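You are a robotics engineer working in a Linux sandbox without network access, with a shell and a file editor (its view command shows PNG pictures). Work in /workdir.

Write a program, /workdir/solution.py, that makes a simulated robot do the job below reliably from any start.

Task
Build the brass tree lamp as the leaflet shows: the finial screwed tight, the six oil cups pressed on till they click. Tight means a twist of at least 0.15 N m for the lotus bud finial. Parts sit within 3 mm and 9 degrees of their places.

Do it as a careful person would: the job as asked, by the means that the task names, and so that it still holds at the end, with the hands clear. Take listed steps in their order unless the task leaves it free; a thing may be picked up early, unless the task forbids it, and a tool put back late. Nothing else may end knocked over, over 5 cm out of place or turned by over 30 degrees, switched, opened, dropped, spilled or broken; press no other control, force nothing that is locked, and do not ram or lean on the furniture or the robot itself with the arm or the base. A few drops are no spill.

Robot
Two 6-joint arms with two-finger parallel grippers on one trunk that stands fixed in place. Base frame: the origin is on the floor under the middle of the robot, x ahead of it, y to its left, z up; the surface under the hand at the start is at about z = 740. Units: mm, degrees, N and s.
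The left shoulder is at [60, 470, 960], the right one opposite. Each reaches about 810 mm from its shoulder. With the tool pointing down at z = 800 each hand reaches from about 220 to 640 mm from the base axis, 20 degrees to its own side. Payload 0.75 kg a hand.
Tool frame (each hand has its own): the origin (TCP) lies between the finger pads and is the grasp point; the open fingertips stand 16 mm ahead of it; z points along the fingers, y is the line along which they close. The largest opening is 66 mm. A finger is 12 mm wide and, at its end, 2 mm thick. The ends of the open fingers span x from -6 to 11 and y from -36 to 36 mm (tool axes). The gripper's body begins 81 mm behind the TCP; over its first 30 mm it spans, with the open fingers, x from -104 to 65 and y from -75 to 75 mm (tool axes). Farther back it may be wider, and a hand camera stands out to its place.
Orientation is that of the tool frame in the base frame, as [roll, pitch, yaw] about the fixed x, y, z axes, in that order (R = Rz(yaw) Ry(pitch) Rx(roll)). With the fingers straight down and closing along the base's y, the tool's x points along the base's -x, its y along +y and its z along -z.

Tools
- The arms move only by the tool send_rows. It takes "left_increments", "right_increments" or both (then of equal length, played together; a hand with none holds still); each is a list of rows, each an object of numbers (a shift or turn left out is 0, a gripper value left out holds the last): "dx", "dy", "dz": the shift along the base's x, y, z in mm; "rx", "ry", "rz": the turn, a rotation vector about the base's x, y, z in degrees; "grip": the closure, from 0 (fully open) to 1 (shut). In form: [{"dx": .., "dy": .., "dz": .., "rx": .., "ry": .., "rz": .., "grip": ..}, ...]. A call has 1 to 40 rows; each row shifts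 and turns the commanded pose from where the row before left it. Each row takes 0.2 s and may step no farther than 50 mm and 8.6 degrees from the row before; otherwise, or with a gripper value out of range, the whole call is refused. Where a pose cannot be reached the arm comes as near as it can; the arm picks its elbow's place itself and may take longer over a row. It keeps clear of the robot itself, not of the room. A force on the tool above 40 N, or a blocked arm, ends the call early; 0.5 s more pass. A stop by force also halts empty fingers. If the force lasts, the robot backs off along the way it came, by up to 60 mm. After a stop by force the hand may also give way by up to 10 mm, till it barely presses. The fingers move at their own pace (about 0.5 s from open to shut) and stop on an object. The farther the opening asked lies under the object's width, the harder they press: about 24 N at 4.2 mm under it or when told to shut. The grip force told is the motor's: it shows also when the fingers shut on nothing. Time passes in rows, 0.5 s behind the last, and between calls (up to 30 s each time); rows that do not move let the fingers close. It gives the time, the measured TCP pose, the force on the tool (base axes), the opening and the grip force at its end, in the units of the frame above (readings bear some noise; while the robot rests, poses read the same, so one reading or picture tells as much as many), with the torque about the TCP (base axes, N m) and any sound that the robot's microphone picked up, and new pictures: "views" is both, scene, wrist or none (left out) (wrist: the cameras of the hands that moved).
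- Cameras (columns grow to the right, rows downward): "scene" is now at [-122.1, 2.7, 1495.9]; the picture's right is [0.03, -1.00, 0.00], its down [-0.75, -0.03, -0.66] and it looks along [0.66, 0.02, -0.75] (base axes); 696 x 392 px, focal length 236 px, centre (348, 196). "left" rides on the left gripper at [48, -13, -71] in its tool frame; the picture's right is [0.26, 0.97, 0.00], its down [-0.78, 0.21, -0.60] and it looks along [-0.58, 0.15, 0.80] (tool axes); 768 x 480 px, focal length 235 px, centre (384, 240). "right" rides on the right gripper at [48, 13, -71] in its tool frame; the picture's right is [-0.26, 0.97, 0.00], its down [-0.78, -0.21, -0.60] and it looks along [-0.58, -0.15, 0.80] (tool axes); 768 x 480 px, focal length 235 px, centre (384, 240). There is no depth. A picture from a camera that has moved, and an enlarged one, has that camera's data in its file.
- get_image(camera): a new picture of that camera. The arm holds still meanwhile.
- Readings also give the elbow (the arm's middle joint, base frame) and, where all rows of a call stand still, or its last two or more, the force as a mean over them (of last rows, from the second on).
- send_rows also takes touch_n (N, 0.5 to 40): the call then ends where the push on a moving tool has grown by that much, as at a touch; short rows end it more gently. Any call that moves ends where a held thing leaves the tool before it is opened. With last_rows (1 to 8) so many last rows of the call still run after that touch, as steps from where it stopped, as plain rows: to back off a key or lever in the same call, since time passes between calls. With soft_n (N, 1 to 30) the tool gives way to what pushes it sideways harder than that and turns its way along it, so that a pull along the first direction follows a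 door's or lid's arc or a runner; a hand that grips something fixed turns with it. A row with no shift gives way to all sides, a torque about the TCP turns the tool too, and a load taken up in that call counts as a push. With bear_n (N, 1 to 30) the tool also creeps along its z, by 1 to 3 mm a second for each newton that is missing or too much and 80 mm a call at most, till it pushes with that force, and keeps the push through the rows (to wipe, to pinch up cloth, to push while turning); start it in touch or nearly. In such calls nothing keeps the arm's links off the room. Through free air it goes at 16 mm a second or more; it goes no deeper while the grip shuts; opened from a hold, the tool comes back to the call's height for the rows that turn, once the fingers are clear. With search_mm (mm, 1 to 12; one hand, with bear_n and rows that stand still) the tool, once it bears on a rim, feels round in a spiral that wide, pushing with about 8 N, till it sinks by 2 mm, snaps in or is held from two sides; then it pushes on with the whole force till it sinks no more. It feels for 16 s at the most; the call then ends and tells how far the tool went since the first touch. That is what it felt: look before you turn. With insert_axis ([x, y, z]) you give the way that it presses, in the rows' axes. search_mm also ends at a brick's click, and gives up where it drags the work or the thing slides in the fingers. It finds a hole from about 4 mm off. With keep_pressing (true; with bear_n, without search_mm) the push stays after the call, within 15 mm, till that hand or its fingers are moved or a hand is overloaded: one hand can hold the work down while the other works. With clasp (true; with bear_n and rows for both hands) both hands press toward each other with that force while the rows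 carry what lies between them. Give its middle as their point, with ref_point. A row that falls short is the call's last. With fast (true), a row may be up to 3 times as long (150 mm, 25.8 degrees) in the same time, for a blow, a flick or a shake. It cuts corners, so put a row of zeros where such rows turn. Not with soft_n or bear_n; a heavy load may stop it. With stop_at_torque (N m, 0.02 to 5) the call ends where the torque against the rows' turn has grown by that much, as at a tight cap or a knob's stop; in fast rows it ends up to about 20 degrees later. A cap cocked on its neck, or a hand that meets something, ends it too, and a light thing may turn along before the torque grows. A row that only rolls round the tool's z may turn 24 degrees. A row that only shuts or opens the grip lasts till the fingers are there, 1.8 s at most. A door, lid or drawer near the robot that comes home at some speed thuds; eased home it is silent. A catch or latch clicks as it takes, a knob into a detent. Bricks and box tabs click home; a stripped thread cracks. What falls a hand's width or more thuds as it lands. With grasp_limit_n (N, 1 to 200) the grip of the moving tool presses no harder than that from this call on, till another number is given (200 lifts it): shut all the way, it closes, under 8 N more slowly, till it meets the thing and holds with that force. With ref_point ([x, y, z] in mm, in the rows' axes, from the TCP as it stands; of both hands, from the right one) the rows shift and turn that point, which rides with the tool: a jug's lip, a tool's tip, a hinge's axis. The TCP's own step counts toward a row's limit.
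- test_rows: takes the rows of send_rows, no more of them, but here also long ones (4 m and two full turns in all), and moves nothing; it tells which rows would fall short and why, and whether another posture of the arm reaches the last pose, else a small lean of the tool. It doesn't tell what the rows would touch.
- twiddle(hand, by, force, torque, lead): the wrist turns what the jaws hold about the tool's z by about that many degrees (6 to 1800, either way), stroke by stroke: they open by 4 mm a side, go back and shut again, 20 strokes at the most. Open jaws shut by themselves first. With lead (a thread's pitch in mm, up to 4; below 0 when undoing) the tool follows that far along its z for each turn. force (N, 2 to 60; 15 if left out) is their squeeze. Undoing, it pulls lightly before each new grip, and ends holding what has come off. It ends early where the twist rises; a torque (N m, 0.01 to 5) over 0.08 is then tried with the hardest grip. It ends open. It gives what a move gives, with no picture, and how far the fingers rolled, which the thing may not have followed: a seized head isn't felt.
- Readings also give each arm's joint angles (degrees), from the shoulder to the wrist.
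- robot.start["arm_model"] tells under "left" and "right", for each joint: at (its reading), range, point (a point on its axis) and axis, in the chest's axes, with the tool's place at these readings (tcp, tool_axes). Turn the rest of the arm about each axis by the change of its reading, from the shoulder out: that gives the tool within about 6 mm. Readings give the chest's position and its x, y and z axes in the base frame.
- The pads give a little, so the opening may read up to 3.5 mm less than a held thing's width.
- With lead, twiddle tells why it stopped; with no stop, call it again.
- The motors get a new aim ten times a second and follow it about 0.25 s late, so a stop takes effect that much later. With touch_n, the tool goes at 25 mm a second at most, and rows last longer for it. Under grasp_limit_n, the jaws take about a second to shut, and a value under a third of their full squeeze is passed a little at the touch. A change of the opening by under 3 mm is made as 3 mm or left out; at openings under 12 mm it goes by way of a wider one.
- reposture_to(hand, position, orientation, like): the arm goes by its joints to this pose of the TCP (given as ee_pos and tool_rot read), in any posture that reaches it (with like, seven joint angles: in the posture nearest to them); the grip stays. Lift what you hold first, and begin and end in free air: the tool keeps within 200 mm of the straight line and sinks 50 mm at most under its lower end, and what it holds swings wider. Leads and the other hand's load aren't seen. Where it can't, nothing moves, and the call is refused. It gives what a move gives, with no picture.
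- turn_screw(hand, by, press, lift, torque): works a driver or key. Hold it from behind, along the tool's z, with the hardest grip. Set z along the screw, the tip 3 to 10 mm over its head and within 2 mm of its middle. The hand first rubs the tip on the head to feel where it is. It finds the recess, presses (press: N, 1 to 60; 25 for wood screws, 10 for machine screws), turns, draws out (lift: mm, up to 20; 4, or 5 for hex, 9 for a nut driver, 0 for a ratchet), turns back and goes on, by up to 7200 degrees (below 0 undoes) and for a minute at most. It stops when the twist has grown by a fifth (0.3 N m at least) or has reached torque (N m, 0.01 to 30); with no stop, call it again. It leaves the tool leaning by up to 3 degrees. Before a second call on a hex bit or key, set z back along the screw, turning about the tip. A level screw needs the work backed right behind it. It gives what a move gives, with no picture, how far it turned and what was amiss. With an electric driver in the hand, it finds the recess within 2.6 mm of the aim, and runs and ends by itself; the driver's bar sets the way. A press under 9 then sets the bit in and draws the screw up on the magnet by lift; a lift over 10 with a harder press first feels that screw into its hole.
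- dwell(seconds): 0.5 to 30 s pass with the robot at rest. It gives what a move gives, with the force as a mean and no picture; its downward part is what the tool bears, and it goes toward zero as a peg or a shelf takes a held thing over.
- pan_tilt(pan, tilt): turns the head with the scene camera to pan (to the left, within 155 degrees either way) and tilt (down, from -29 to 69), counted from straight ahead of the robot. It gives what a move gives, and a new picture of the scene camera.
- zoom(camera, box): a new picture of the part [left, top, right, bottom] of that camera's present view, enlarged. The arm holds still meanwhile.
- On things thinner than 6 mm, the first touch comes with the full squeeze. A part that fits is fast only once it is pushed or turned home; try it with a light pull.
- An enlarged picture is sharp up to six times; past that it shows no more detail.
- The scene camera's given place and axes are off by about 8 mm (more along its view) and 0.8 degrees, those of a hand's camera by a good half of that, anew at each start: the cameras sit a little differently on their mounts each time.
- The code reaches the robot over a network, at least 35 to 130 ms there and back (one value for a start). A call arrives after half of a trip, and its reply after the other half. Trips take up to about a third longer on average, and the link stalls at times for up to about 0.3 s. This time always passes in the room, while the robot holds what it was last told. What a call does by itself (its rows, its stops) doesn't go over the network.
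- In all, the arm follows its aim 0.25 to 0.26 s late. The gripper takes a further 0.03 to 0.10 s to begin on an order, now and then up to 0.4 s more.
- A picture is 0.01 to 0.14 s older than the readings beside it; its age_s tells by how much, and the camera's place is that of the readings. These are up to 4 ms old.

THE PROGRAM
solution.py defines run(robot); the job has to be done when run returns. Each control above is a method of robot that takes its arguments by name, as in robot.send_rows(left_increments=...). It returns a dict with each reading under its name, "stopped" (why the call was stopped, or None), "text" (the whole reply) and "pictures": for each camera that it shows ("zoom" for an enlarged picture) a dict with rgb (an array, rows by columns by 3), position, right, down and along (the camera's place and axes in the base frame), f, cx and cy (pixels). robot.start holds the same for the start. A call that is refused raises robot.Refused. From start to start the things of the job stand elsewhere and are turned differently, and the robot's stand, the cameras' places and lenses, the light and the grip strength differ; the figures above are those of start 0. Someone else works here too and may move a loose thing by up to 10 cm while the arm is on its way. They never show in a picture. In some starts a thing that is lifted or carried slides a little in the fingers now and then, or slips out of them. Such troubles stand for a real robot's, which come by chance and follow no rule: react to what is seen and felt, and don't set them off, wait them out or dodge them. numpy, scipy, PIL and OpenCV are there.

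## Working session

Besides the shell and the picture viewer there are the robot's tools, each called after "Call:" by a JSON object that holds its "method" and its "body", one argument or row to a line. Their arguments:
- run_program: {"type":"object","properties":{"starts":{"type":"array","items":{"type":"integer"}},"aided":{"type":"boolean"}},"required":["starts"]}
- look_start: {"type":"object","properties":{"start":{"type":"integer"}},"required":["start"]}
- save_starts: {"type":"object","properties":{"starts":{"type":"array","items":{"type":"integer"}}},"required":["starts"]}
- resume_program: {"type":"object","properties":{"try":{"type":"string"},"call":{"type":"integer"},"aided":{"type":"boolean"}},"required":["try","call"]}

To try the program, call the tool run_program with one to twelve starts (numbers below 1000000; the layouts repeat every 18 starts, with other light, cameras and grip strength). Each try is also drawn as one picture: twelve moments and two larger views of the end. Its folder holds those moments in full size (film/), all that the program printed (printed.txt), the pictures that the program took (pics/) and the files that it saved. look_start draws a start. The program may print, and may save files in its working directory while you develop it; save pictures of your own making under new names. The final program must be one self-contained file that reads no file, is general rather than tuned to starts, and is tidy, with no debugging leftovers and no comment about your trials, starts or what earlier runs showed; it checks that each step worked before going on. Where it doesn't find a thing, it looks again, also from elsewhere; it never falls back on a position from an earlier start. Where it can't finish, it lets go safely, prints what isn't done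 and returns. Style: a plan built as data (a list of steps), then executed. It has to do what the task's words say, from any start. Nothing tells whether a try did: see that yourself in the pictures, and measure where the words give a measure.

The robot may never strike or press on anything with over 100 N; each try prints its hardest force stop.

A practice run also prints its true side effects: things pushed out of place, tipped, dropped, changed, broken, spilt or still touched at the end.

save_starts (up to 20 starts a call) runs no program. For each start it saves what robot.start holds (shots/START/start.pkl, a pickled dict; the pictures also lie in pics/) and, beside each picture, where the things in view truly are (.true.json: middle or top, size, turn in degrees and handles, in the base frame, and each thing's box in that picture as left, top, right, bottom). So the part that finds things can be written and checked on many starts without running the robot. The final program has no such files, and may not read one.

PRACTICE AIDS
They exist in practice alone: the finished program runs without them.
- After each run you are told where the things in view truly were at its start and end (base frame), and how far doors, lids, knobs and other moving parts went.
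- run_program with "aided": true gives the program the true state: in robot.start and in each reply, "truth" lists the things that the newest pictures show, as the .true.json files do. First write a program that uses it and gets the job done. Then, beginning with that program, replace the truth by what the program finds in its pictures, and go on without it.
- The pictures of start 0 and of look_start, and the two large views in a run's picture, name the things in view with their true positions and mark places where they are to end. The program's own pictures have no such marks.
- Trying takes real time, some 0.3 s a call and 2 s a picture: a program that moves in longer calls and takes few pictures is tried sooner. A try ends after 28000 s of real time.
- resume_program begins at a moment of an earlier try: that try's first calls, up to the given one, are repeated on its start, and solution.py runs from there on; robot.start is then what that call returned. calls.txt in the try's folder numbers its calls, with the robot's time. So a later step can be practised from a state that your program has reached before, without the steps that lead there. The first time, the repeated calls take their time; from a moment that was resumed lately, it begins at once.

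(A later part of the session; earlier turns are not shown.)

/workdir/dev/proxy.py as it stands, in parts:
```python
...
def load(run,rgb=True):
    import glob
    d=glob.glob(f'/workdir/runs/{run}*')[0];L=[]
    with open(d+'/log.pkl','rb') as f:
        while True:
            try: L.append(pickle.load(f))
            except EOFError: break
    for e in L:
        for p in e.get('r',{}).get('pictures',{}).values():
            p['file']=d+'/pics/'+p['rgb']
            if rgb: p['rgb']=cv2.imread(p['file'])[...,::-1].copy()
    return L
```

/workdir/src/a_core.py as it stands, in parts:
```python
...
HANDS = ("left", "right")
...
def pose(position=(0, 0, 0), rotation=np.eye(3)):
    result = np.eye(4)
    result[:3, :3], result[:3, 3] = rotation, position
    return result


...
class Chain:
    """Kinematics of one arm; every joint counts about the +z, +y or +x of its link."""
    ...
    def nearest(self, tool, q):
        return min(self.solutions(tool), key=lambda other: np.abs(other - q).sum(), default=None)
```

Call:
{"method": "run_program", "body": {
  "starts": [5,3,10,16]
}}

```text
start 5: the program ran to its end; ended at 41 s after 20 calls; force stops 0; side effects: none; picture: runs/007_start5/film.png
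truly, at the start (base frame, mm): tree lamp foot middle [529.0, 3.0, 864.0], turned -111.0 degrees; brass drip plate middle [590.0, -155.0, 758.0], turned -90.0 degrees; brass spacer bead middle [579.0, 367.0, 762.0], turned 76.0 degrees; long cross arm middle [510.0, 145.0, 761.0], turned 0.0 degrees; brass spacer bead middle [454.0, 306.0, 762.0], turned -139.0 degrees; middle cross arm middle [525.0, 215.0, 761.0], turned 0.0 degrees; brass spacer bead middle [497.0, 360.0, 762.0], turned -101.0 degrees; short cross arm middle [605.0, 294.0, 761.0], turned 179.0 degrees; brass spacer bead middle [349.0, 269.0, 762.0], turned 77.0 degrees; brass top bowl middle [584.0, -285.0, 757.0], turned 18.0 degrees; lotus bud finial middle [584.0, -368.0, 762.0], turned -72.0 degrees; brass oil cup middle [416.0, -393.0, 755.0], turned 0.0 degrees; brass oil cup middle [466.0, -262.0, 762.0], turned 42.0 degrees; brass oil cup middle [473.0, -402.0, 754.0], turned -101.0 degrees; brass oil cup middle [468.0, -189.0, 762.0], turned -30.0 degrees; brass oil cup middle [389.0, -17.0, 762.0], turned -154.0 degrees
truly, at the end (base frame, mm): tree lamp foot middle [529.0, 3.0, 864.0], turned -111.0 degrees; brass drip plate middle [590.0, -155.0, 758.0], turned -90.0 degrees; brass spacer bead middle [579.0, 367.0, 762.0], turned 76.0 degrees; long cross arm middle [510.0, 145.0, 761.0], turned 0.0 degrees; brass spacer bead middle [454.0, 306.0, 762.0], turned -139.0 degrees; middle cross arm middle [525.0, 215.0, 761.0], turned 0.0 degrees; brass spacer bead middle [497.0, 360.0, 762.0], turned -101.0 degrees; short cross arm middle [605.0, 294.0, 761.0], turned 179.0 degrees; brass spacer bead middle [349.0, 269.0, 762.0], turned 77.0 degrees; brass top bowl middle [584.0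, -285.0, 757.0], turned 18.0 degrees; lotus bud finial middle [584.0, -368.0, 762.0], turned -72.0 degrees; brass oil cup middle [416.0, -393.0, 755.0], turned 0.0 degrees; brass oil cup middle [466.0, -262.0, 762.0], turned 42.0 degrees; brass oil cup middle [473.0, -402.0, 754.0], turned -101.0 degrees; brass oil cup middle [468.0, -189.0, 762.0], turned -30.0 degrees; brass oil cup middle [389.0, -17.0, 762.0], turned -154.0 degrees
10 1004.0 None [array([ 0.3,  0.9, -1.3, -0.6,  0.4,  0.1]), array([-0.3,  1.2, -1.3,  0.6,  0.5, -0.4])] []
8 900.0 None [array([-0.3, -2.1, -0.7,  0.2,  1.6, -0.5]), array([-0.2, -2. , -0.5, -0.2,  1.5, -0.2])] []
16 870.0 None [array([ 0.4, -1.2,  0.9,  0.7, -0.3,  0.1]), array([-0.4, -1.5,  1.2, -0.7, -0.6, -0.5])] []
12 870.0 None [array([-0. , -0.1,  0.8,  0.9, -0.7,  0.1]), array([-0.1, -0.4,  1. , -0.6, -0.8, -0.2])] []
9 1016.0 None [array([-0.2,  2.1, -1.2,  0.5,  0.2, -0.6]), array([ 0.2,  1.9, -0.4, -0.5, -0.1,  0.5])] []
11 1030.0 None [array([ 0.6,  2. , -1.2, -1.1,  1.3,  0.7]), array([-0.7,  1.8, -0.6,  1.4,  0.7, -0.7])] []
6 1030.0 None [array([ 0.7,  1.8, -1.9, -1. ,  2.1,  0.9]), array([-0.4,  1.7, -1.3,  1. ,  1.7, -0.2])] []
10 870.0 None [array([ 0.3,  0.3, -1.2, -1.6,  2.9,  1.3]), array([-0.3,  0.2, -1.3,  1.5,  3.1, -1.2])] []
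10 833.0 None [array([ 0. ,  0.6, -0.6,  0. ,  1.4, -0.9]), array([ 0. ,  0.4, -0.6, -0.3,  1.5,  0.9])] []
8 870.0 None [array([ 0.6,  2. , -0.7,  1. ,  1.8, -1.1]), array([-0.7,  1.9, -0.6, -1.6,  2. ,  1.2])] []
9 870.0 None [array([ 0.6,  0.7, -0.7, -1.3,  0.5,  1.5]), array([-1.1,  0.4, -0.1,  1.9,  0.2, -2.4])] []
11 882.0 None [array([ 0.2,  0.4, -1.2,  1. ,  2.1, -1.6]), array([-0.1,  0.4, -1.3, -1.3,  2.2,  2.1])] []
14 900.0 None [array([ 1.2,  0.7, -0.5, -1.2,  0.6,  1.2]), array([-1.1,  1.2, -0.7,  1.1,  0.6, -1.1])] []

start 3: the program ran to its end; ended at 43 s after 20 calls; force stops 0; side effects: none; picture: runs/007_start3/film.png
truly, at the start (base frame, mm): tree lamp foot middle [460.0, 28.0, 864.0], turned -91.0 degrees; brass drip plate middle [516.0, -144.0, 758.0], turned -91.0 degrees; brass spacer bead middle [349.0, 454.0, 752.0], turned -5.0 degrees; long cross arm middle [442.0, 158.0, 761.0], turned -1.0 degrees; brass spacer bead middle [423.0, 388.0, 762.0], turned 170.0 degrees; middle cross arm middle [459.0, 228.0, 761.0], turned -1.0 degrees; brass spacer bead middle [579.0, 345.0, 762.0], turned -32.0 degrees; short cross arm middle [495.0, 297.0, 761.0], turned -1.0 degrees; brass spacer bead middle [277.0, 310.0, 762.0], turned -83.0 degrees; brass top bowl middle [530.0, -305.0, 757.0], turned 99.0 degrees; lotus bud finial middle [311.0, -316.0, 762.0], turned 174.0 degrees; brass oil cup middle [342.0, 92.0, 762.0], turned -18.0 degrees; brass oil cup middle [368.0, -253.0, 762.0], turned -13.0 degrees; brass oil cup middle [320.0, -46.0, 762.0], turned 123.0 degrees; brass oil cup middle [316.0, 211.0, 762.0], turned 150.0 degrees; brass oil cup middle [418.0, -100.0, 762.0], turned 102.0 degrees
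truly, at the end (base frame, mm): tree lamp foot middle [460.0, 28.0, 864.0], turned -91.0 degrees; brass drip plate middle [516.0, -144.0, 758.0], turned -91.0 degrees; brass spacer bead middle [349.0, 454.0, 752.0], turned -5.0 degrees; long cross arm middle [442.0, 158.0, 761.0], turned -1.0 degrees; brass spacer bead middle [423.0, 388.0, 762.0], turned 170.0 degrees; middle cross arm middle [459.0, 228.0, 761.0], turned -1.0 degrees; brass spacer bead middle [579.0, 345.0, 762.0], turned -32.0 degrees; short cross arm middle [495.0, 297.0, 761.0], turned -1.0 degrees; brass spacer bead middle [277.0, 310.0, 762.0], turned -83.0 degrees; brass top bowl middle [530.0, -305.0, 757.0], turned 99.0 degrees; lotus bud finial middle [311.0, -316.0, 762.0], turned 174.0 degrees; brass oil cup middle [342.0, 92.0, 762.0], turned -18.0 degrees; brass oil cup middle [368.0, -253.0, 762.0], turned -13.0 degrees; brass oil cup middle [320.0, -46.0, 762.0], turned 123.0 degrees; brass oil cup middle [316.0, 211.0, 762.0], turned 150.0 degrees; brass oil cup middle [418.0, -100.0, 762.0], turned 102.0 degrees
10 1037.0 None [array([ 0.2,  1. , -1.1, -0.6,  0.5,  0.1]), array([-0.6,  0.9, -1.5,  0.8,  0.8, -0.6])] []
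8 900.0 None [array([-0. , -1.6, -0.8,  0.1,  1.3, -0.2]), array([ 0.4, -1.9, -0.7, -0.2,  1.3,  0.9])] []
16 870.0 None [array([ 0.2, -1.8,  1.2,  0.5, -0.5,  0.4]), array([-0.4, -1.6,  1.5, -0.5, -0.2, -0.2])] []
12 870.0 None [array([-0.1, -0.7,  1.3,  0.7, -0.6, -0. ]), array([ 0.1, -0.7,  1.3, -0.4, -0.7, -0.2])] []
9 1016.0 None [array([-0.1,  2.2, -0.8,  0.5,  0.1, -0.4]), array([ 0.1,  1.7, -0.1, -0.5, -0.2,  0.3])] []
11 1030.0 None [array([ 0.6,  1.9, -0.6, -1.1,  0.6,  0.3]), array([-0.8,  1.8, -0.8,  1.4,  1.1, -0.5])] []
6 1030.0 None [array([ 0.3,  1.5, -0.9, -1.1,  1.2,  0.6]), array([-0.6,  1.5, -1.3,  0.9,  1.9, -0.9])] []
10 870.0 None [array([ 0.3, -0.1, -0.6, -1.2,  2.6,  0.8]), array([-0.4,  0.2, -0.7,  1.2,  2.6, -0.9])] []
10 833.0 None [array([-0.1,  0.7, -0.8,  0.2,  1.6, -1.2]), array([-0. ,  0.4, -0.5, -0.4,  1.6,  0.9])] []
8 870.0 None [array([ 0.6,  2. , -0.7,  2. ,  1.7, -1.5]), array([-0.5,  1.9, -0.4, -1.9,  1.4,  1.4])] []
9 870.0 None [array([ 0.5,  0.6, -0.1, -1.3,  0.2,  1.4]), array([-0.7,  0.5, -0.2,  1.4,  0.3, -2. ])] []
11 882.0 None [array([ 0.3,  0.5, -1. ,  1. ,  1.8, -1.3]), array([-0.4,  0.6, -1.2, -1.2,  1.9,  1.4])] []
14 900.0 None [array([ 0.9,  0.5, -0.4, -0.9,  1. ,  0.7]), array([-1.3,  0.8, -0.2,  1.1,  0.6, -1.3])] []

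start 10: the program ran to its end; ended at 43 s after 20 calls; force stops 0; side effects: none; picture: runs/007_start10/film.png
truly, at the start (base frame, mm): tree lamp foot middle [473.0, -44.0, 864.0], turned 149.0 degrees; brass drip plate middle [590.0, -205.0, 758.0], turned -90.0 degrees; brass spacer bead middle [369.0, 83.0, 762.0], turned 2.0 degrees; long cross arm middle [363.0, 378.0, 756.0], turned 77.0 degrees; brass spacer bead middle [512.0, 352.0, 762.0], turned 92.0 degrees; middle cross arm middle [525.0, 165.0, 761.0], turned 0.0 degrees; brass spacer bead middle [634.0, 280.0, 762.0], turned 127.0 degrees; short cross arm middle [560.0, 235.0, 761.0], turned 0.0 degrees; brass spacer bead middle [563.0, 287.0, 762.0], turned 51.0 degrees; brass top bowl middle [636.0, -408.0, 757.0], turned 119.0 degrees; lotus bud finial middle [471.0, -449.0, 753.0], turned 81.0 degrees; brass oil cup middle [470.0, -165.0, 762.0], turned -90.0 degrees; brass oil cup middle [404.0, -397.0, 762.0], turned 142.0 degrees; brass oil cup middle [480.0, -400.0, 762.0], turned -179.0 degrees; brass oil cup middle [365.0, -310.0, 762.0], turned -13.0 degrees; brass oil cup middle [434.0, -232.0, 762.0], turned -18.0 degrees
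truly, at the end (base frame, mm): tree lamp foot middle [473.0, -44.0, 864.0], turned 149.0 degrees; brass drip plate middle [590.0, -205.0, 758.0], turned -90.0 degrees; brass spacer bead middle [369.0, 83.0, 762.0], turned 2.0 degrees; long cross arm middle [363.0, 378.0, 756.0], turned 77.0 degrees; brass spacer bead middle [512.0, 352.0, 762.0], turned 92.0 degrees; middle cross arm middle [525.0, 165.0, 761.0], turned 0.0 degrees; brass spacer bead middle [634.0, 280.0, 762.0], turned 127.0 degrees; short cross arm middle [560.0, 235.0, 761.0], turned 0.0 degrees; brass spacer bead middle [563.0, 287.0, 762.0], turned 51.0 degrees; brass top bowl middle [636.0, -408.0, 757.0], turned 119.0 degrees; lotus bud finial middle [471.0, -449.0, 753.0], turned 81.0 degrees; brass oil cup middle [470.0, -165.0, 762.0], turned -90.0 degrees; brass oil cup middle [404.0, -397.0, 762.0], turned 142.0 degrees; brass oil cup middle [480.0, -400.0, 762.0], turned -179.0 degrees; brass oil cup middle [365.0, -310.0, 762.0], turned -13.0 degrees; brass oil cup middle [434.0, -232.0, 762.0], turned -18.0 degrees
12 1064.0 None [array([ 1. ,  0.7, -1.4, -1.1,  1.1,  0.9]), array([-0.5,  0.9, -1.5,  0.6,  0.8, -0.5])] []
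8 900.0 None [array([ 0.3, -1.9, -0.4,  0. ,  1.4,  0.2]), array([ 0.4, -2.6, -0.1, -0.6,  1.1,  0.7])] []
16 870.0 None [array([ 0.4, -1.6,  0.8,  0.9, -0.8,  0.3]), array([ 0.1, -1.8,  1.2, -0.1,  0.3, -0.4])] []
12 870.0 None [array([-0. , -0.9,  1.8,  0.2, -1. ,  0.1]), array([ 0.4, -0.5,  1.6, -1. , -0.6,  0.3])] []
9 1016.0 None [array([-0.1,  1.3,  0.2,  0.3, -0.5, -0.3]), array([ 0.4,  1.8, -0.1, -0.9, -0.3,  0.3])] []
11 1030.0 None [array([ 0.9,  1.6, -0.7, -1.5,  1.3,  0.8]), array([-0.5,  1.5, -0.4,  0.8,  0.3, -0.3])] []
6 1030.0 None [array([ 0.6,  1.7, -1.5, -1. ,  1.8,  0.8]), array([-0.6,  1. , -0.8,  1. ,  1.4, -0.7])] []
10 870.0 None [array([ 0.3,  0.4, -1.4, -1.3,  3.3,  1.4]), array([-0.6, -0.1, -0.7,  1.8,  2.4, -1.7])] []
10 833.0 None [array([-0.1,  0.9, -1.7,  0.6,  2.3, -1.5]), array([ 0.1,  0.6, -0.9,  0.1,  1.6,  1.4])] []
8 870.0 None [array([ 0.8,  1.8, -0.7,  2.8,  2.1, -2.2]), array([-0.6,  2.1, -0.5, -0.5,  1.5,  0.5])] []
9 870.0 None [array([ 1.2,  0.2, -0.1, -2.1,  0.6,  2.6]), array([-0.6,  0.4, -0.2,  1. ,  0.2, -1. ])] []
11 882.0 None [array([ 0.3,  0.8, -1.6,  1.6,  2.3, -1.8]), array([-0.4,  0.5, -0.9, -0.7,  1.9,  0.9])] []
14 900.0 None [array([ 1.7,  0.6, -0.4, -1.5,  0.8,  1.3]), array([-1. ,  0.6, -0.5,  0.8,  0.9, -0.8])] []

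start 16: the program ran to its end; ended at 42 s after 20 calls; force stops 0; side effects: none; picture: runs/007_start16/film.png
truly, at the start (base frame, mm): tree lamp foot middle [414.0, 34.0, 864.0], turned -100.0 degrees; brass drip plate middle [588.0, -57.0, 758.0], turned -93.0 degrees; brass spacer bead middle [355.0, 151.0, 762.0], turned -152.0 degrees; long cross arm middle [507.0, 170.0, 761.0], turned 0.0 degrees; brass spacer bead middle [590.0, 475.0, 753.0], turned 158.0 degrees; middle cross arm middle [537.0, 257.0, 761.0], turned -174.0 degrees; brass spacer bead middle [539.0, 378.0, 762.0], turned 177.0 degrees; short cross arm middle [620.0, 316.0, 761.0], turned -4.0 degrees; brass spacer bead middle [377.0, 215.0, 762.0], turned 41.0 degrees; brass top bowl middle [529.0, -355.0, 756.0], turned -67.0 degrees; lotus bud finial middle [611.0, -338.0, 762.0], turned 34.0 degrees; brass oil cup middle [521.0, -212.0, 762.0], turned 174.0 degrees; brass oil cup middle [674.0, -282.0, 754.0], turned 176.0 degrees; brass oil cup middle [416.0, -328.0, 762.0], turned -119.0 degrees; brass oil cup middle [484.0, -152.0, 762.0], turned -31.0 degrees; brass oil cup middle [544.0, -266.0, 762.0], turned -178.0 degrees
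truly, at the end (base frame, mm): tree lamp foot middle [414.0, 34.0, 864.0], turned -100.0 degrees; brass drip plate middle [588.0, -57.0, 758.0], turned -93.0 degrees; brass spacer bead middle [355.0, 151.0, 762.0], turned -152.0 degrees; long cross arm middle [507.0, 170.0, 761.0], turned 0.0 degrees; brass spacer bead middle [590.0, 475.0, 753.0], turned 158.0 degrees; middle cross arm middle [537.0, 257.0, 761.0], turned -174.0 degrees; brass spacer bead middle [539.0, 378.0, 762.0], turned 177.0 degrees; short cross arm middle [620.0, 316.0, 761.0], turned -4.0 degrees; brass spacer bead middle [377.0, 215.0, 762.0], turned 41.0 degrees; brass top bowl middle [529.0, -355.0, 756.0], turned -67.0 degrees; lotus bud finial middle [611.0, -338.0, 762.0], turned 34.0 degrees; brass oil cup middle [521.0, -212.0, 762.0], turned 174.0 degrees; brass oil cup middle [674.0, -282.0, 754.0], turned 176.0 degrees; brass oil cup middle [416.0, -328.0, 762.0], turned -119.0 degrees; brass oil cup middle [484.0, -152.0, 762.0], turned -31.0 degrees; brass oil cup middle [544.0, -266.0, 762.0], turned -178.0 degrees
12 996.0 None [array([ 0.6,  1.5, -2.1, -0.8,  0.9,  0.4]), array([-0.6,  0.6, -0.9,  0.5,  1. , -0.4])] []
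8 900.0 None [array([-0.2, -2.3, -1. ,  0.2,  1.8, -0.6]), array([-0.3, -1.7, -0.2, -0.2,  1. , -0.2])] []
16 870.0 None [array([ 0.1, -1.7,  1. ,  0.2, -0.2,  0.5]), array([-0.6, -1. ,  1. , -1. , -0.3,  0. ])] []
12 870.0 None [array([-0.3, -0.9,  1.5,  0.7, -0.6,  0.3]), array([-0.1, -1.3,  3.4, -0.4, -2. ,  0.7])] []
9 1016.0 None [array([-0.2,  1.5, -0.2,  0.6, -0.2, -0.6]), array([ 0.1,  1.5,  0.3, -0.6, -0.7,  0.3])] []
11 1030.0 None [array([ 0.7,  1.8, -1.3, -1.4,  1.4,  0.5]), array([-0.5,  1.6, -0.3,  1. ,  0.7, -0.5])] []
6 1030.0 None [array([ 0.8,  1.6, -1.5, -1.2,  2.2,  0.8]), array([-0.6,  1.3, -0.9,  0.8,  1.7, -0.6])] []
10 870.0 None [array([ 0.3,  0.2, -1.5, -1.5,  3.4,  1.3]), array([-0.5,  0.2, -0.5,  1.4,  2.2, -1.4])] []
10 833.0 None [array([-0.2,  0.5, -1.4,  0.4,  2.1, -2. ]), array([ 0. ,  0.8, -1.1, -0.6,  1.8,  1.4])] []
8 870.0 None [array([ 0.6,  1.9, -0.6,  1.6,  1.9, -1.4]), array([-0.6,  2.1, -0.5, -1.2,  1.6,  0.8])] []
9 870.0 None [array([ 0.6,  0.7, -0.6, -1.6,  0.7,  1.7]), array([-0.5,  0.4, -0.2,  1.2,  0.7, -1.6])] []
11 882.0 None [array([ 0.2,  0.2, -1.5,  1.6,  2.8, -2.2]), array([-0.7,  0.6, -1.2, -1.6,  2.1,  1.3])] []
14 900.0 None [array([ 1. ,  1.1, -1.1, -1.1,  0.9,  1.1]), array([-1.2,  0.7, -0.1,  0.9,  0.6, -1.2])] []
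```

```bash
cd /workdir; cat > src/b_views.py <<'E'


# ---------------------------------------------------------------- pictures

TABLE, MAT = 740.0, 749.0
TABLE_AREA = np.array([[200.0, -660.0], [800.0, 660.0]])


class View:
    """A picture with the camera's pose as read (given) and as calibrated (frame)."""

    def __init__(self, camera, picture, q=None):
        self.camera, self.q = camera, q
        self.rgb = np.ascontiguousarray(picture["rgb"])
        self.size = np.array(self.rgb.shape[1::-1])
        self.focal, self.centre = picture["f"], np.array([picture["cx"], picture["cy"]])
        axes = np.column_stack([picture["right"], picture["down"], picture["along"]])
        self.given = self.frame = pose(picture["position"], Rotation.from_matrix(axes).as_matrix())

    @property
    def eye(self):
        return self.frame[:3, 3]

    def depth(self, points):
        return (points - self.eye) @ self.frame[:3, 2]

    def project(self, points):
        local = (points - self.eye) @ self.frame[:3, :3]
        return local[..., :2] / np.maximum(local[..., 2:], 1.0) * self.focal + self.centre

    def rays(self, pixels):
        flat = (pixels - self.centre) / self.focal
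        return flat @ self.frame[:3, :2].T + self.frame[:3, 2]

    def hit(self, pixels, height):
        """Where the rays through these pixels meet a level plane."""
        rays = self.rays(pixels)
        return self.eye + rays * ((height - self.eye[2]) / rays[..., 2])[..., None]

    def inside(self, pixels, margin=0):
        return np.all((pixels >= margin) & (pixels <= self.size - margin), axis=-1)

    def sample(self, image, pixels):
        spots = (pixels - 0.5).astype(np.float32)
        return cv2.remap(image, spots[..., 0], spots[..., 1], cv2.INTER_LINEAR)


class TopView:
    """Pictures redrawn as seen from straight above a level plane."""

    def __init__(self, views, height, step):
        self.height, self.step = height, step
        rows, columns = np.indices(((TABLE_AREA[1] - TABLE_AREA[0]) / step).astype(int))
        self.points = self.point(np.dstack([rows, columns]))
        total, weight = np.zeros(rows.shape + (3,), np.float32), np.zeros(rows.shape, np.float32)
        for view in views:
            pixels = view.project(self.points)
            offset = self.points - view.eye
            grain = np.linalg.norm(offset, axis=-1) * view.depth(self.points) / -offset[..., 2]
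            grain /= view.focal
            good = view.inside(pixels, 2) & (grain > 0) & (grain < 3 * step)
            if good.any():
                blur = max(0.3, 0.4 * step / np.median(grain[good]))
                colours = view.sample(cv2.GaussianBlur(view.rgb, (0, 0), blur), pixels)
                fade = good * np.minimum(pixels, view.size - pixels).min(axis=-1).astype(np.float32)
                total += colours * fade[..., None]
                weight += fade
        self.rgb = total / np.maximum(weight, 1e-6)[..., None]

    def point(self, cells):
        flat = TABLE_AREA[0] + cells * self.step
        return np.concatenate([flat, np.full_like(flat[..., :1], self.height)], axis=-1)


def shares(rgb):
    """Red, green and blue as shares of their sum, and that sum."""
    rgb = rgb.astype(np.float32) + 1
    total = rgb.sum(axis=-1)
    return rgb[..., 0] / total, rgb[..., 1] / total, rgb[..., 2] / total, total
E
cd dev; cat > base.py <<'E'
import sys,glob,pickle,json,time
sys.path.insert(0,'/workdir/dev')
for _f in sorted(glob.glob('/workdir/src/*.py')): exec(compile(open(_f).read(),_f,'exec'))
from proxy import load
np.set_printoptions(precision=2,suppress=True,linewidth=200)
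def save(fn,im): cv2.imwrite('/workdir/'+fn,np.ascontiguousarray(np.clip(im[...,::-1] if im.ndim==3 else im,0,255).astype('u1')))
def rd(r,h): return pose(r[h+'_ee_pos'],Rotation.from_euler('xyz',r[h+'_tool_rot'],degrees=True).as_matrix())
def truth(start):
    T={}
    for c in ['scene','left','right']:
        for t in json.load(open(f'/workdir/shots/{start%18}/pics/000_{c}.true.json'))['things']: T[(t['name'],tuple(t['centre']))]=t
    return list(T.values())
def views_of(L):
    ch={h:Chain(h,L[0]['r']) for h in HANDS};V=[];last=None
    for e in L:
        if 'r' not in e: continue
        if 'left_ee_pos' in e['r']: last=e['r']
        for c,p in e['r']['pictures'].items():
            cam=e['kw']['camera'] if c=='zoom' else c
            q=None if cam=='scene' else ch[cam].nearest(rd(last,cam),np.delete(last[cam+'_joint angles'],2)*ch[cam].signs)
            v=View(cam,p,q);v.zoom=c=='zoom';v.n=e['n'];v.file=p['file'];v.reading=last;V.append(v)
    return ch,V
def grid(ims,cols):
    h=max(i.shape[0] for i in ims);w=max(i.shape[1] for i in ims);o=np.zeros((h*((len(ims)+cols-1)//cols),w*cols,3),'u1')
    for k,i in enumerate(ims):
        i=np.dstack([i]*3) if i.ndim==2 else i
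        o[k//cols*h:k//cols*h+i.shape[0],k%cols*w:k%cols*w+i.shape[1]]=np.clip(i,0,255)
    return o
E
python3 - <<'E'
from base import *
ch,V=views_of(load('007_start16'))
T=TopView([v for v in V if v.zoom],TABLE,1.0)
def hp(T):
    g=np.log(T.rgb.sum(2)+10);return 128+1500*(cv2.GaussianBlur(g,(0,0),1.0)-cv2.GaussianBlur(g,(0,0),6))
H=[v for v in V if v.camera=='left']
ims=[T.rgb,hp(T),hp(TopView([H[1]],TABLE,1.)),hp(TopView([H[5]],TABLE,1.))]
save('m.png',cv2.resize(grid([i[::-1,::-1] for i in ims],2),None,fx=.72,fy=.72,interpolation=cv2.INTER_AREA))
E
```

```text
[ WARN:0@0.344] global loadsave.cpp:275 findDecoder imread_('/workdir/runs/007_start16/pics/001_scene.png'): can't open/read file: check file path/integrity
Traceback (most recent call last):
  File "<stdin>", line 2, in <module>
  File "/workdir/dev/proxy.py", line 27, in load
    if rgb: p['rgb']=cv2.imread(p['file'])[...,::-1].copy()
                     ~~~~~~~~~~~~~~~~~~~~~^^^^^^^^^^
TypeError: 'NoneType' object is not subscriptable
```

View /workdir/m.png

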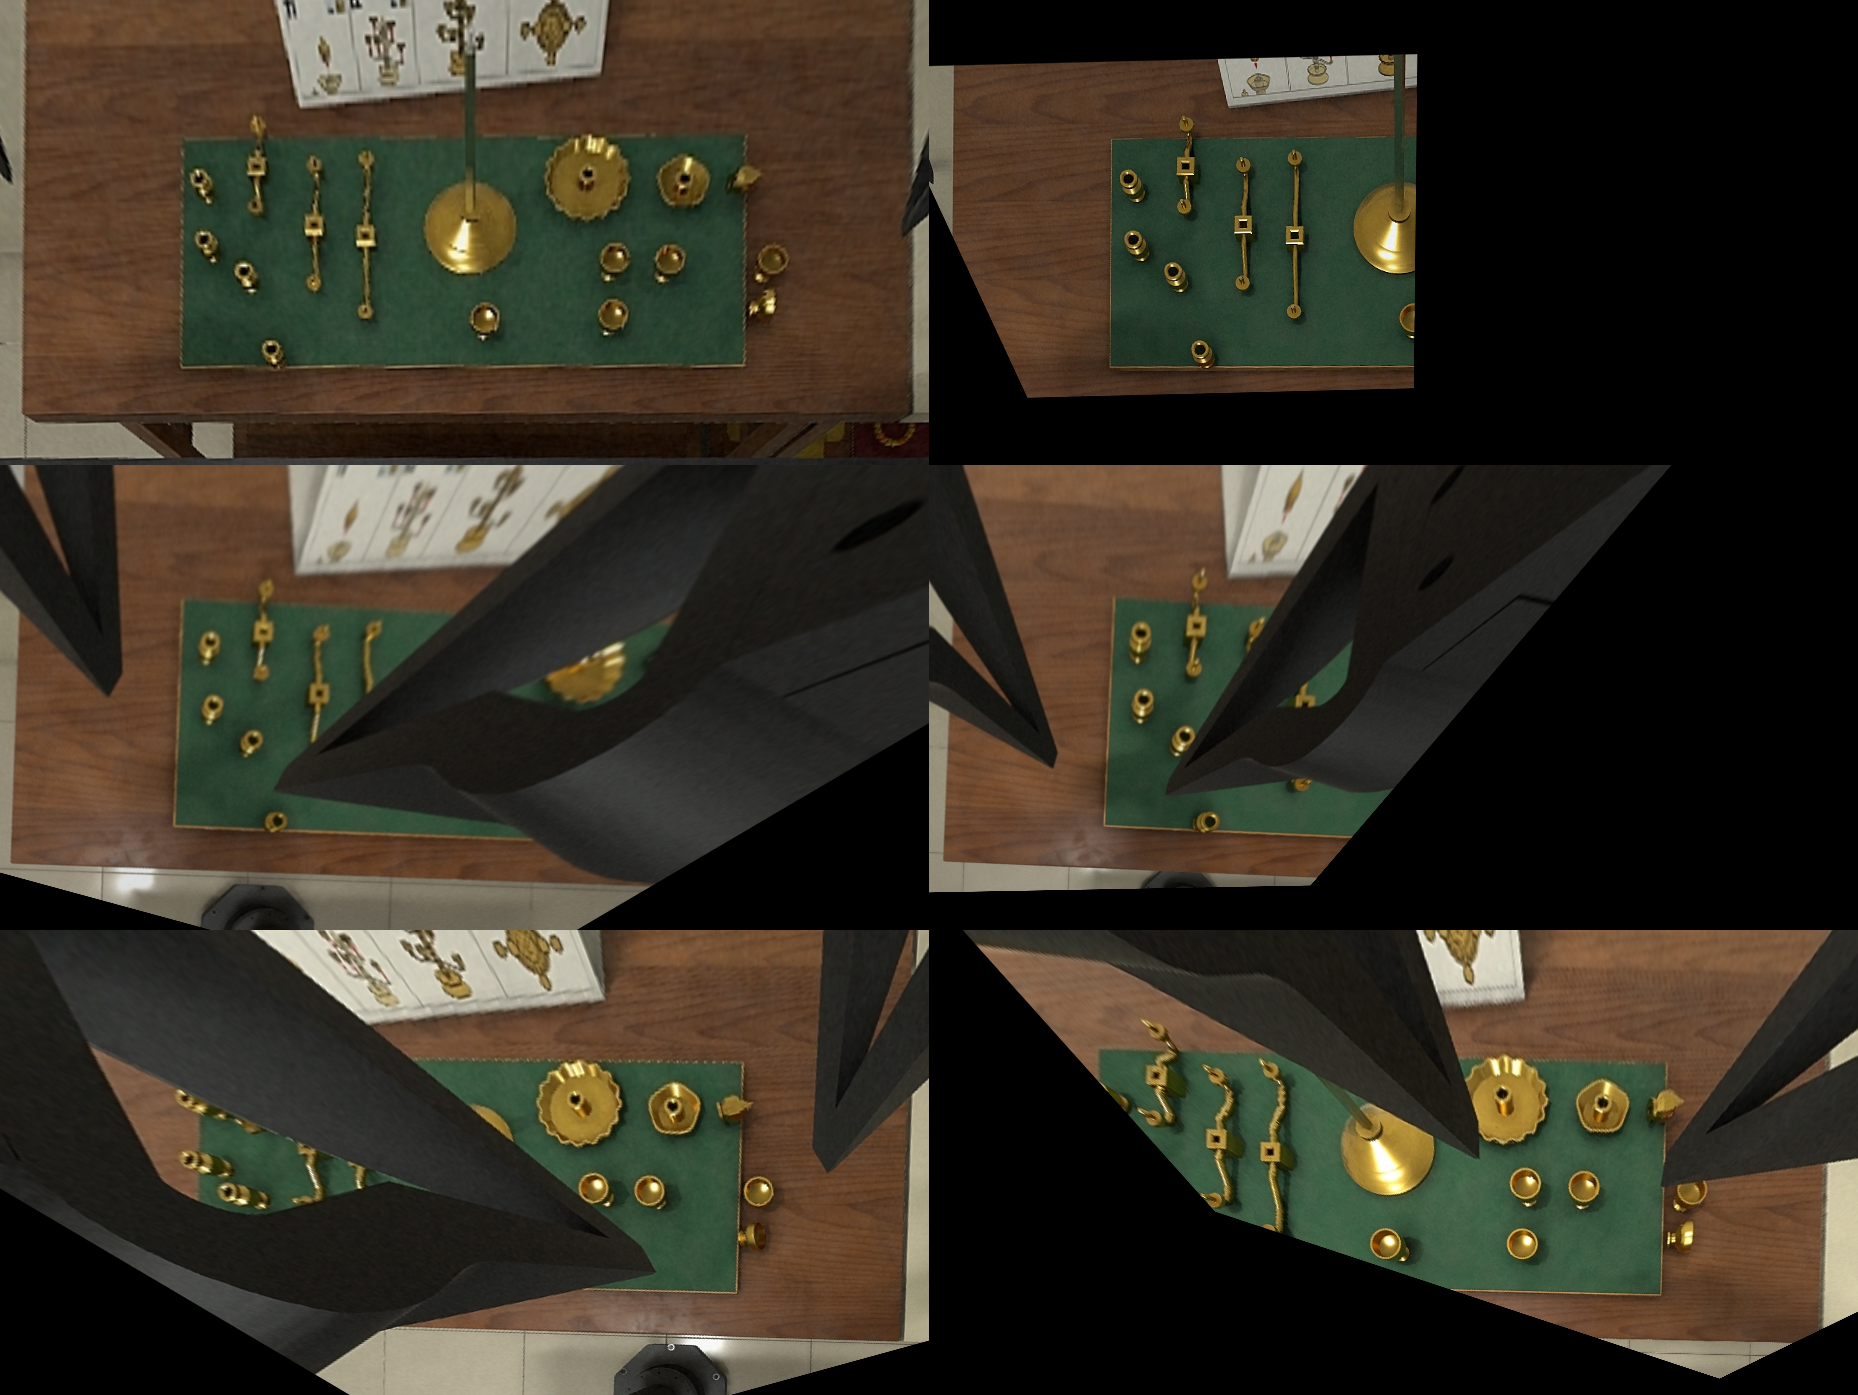

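```bash
cd /workdir/dev; ls ../runs/007_start16/pics | head -12 | tr '\n' ' '; sed -i "s|p\['file'\]=d+'/pics/'+p\['rgb'\]|p['file']=d+'/pics/%03d'%e['n']+p['rgb'][3:]|" proxy.py; python3 - <<'E'
from base import *
ch,V=views_of(load('007_start16'))
T=TopView([v for v in V if v.zoom],TABLE,1.0)
def hp(T):
    g=np.log(T.rgb.sum(2)+10);return 128+1500*(cv2.GaussianBlur(g,(0,0),1.0)-cv2.GaussianBlur(g,(0,0),6))
H=[v for v in V if v.camera=='left']
ims=[T.rgb,hp(T),hp(TopView([H[1]],TABLE,1.)),hp(TopView([H[5]],TABLE,1.))]
save('m.png',cv2.resize(grid([i[::-1,::-1] for i in ims],2),None,fx=.72,fy=.72,interpolation=cv2.INTER_AREA))
E
```

```text
000_left.json 000_left.png 000_right.json 000_right.png 000_scene.json 000_scene.png 002_scene.json 002_scene.png 003_zoom.json 003_zoom.png 004_zoom.json 004_zoom.png [ WARN:0@0.369] global loadsave.cpp:275 findDecoder imread_('/workdir/runs/007_start16/pics/011_right.png'): can't open/read file: check file path/integrity
Traceback (most recent call last):
  File "<stdin>", line 2, in <module>
  File "/workdir/dev/proxy.py", line 27, in load
    if rgb: p['rgb']=cv2.imread(p['file'])[...,::-1].copy()
                     ~~~~~~~~~~~~~~~~~~~~~^^^^^^^^^^
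TypeError: 'NoneType' object is not subscriptable
```

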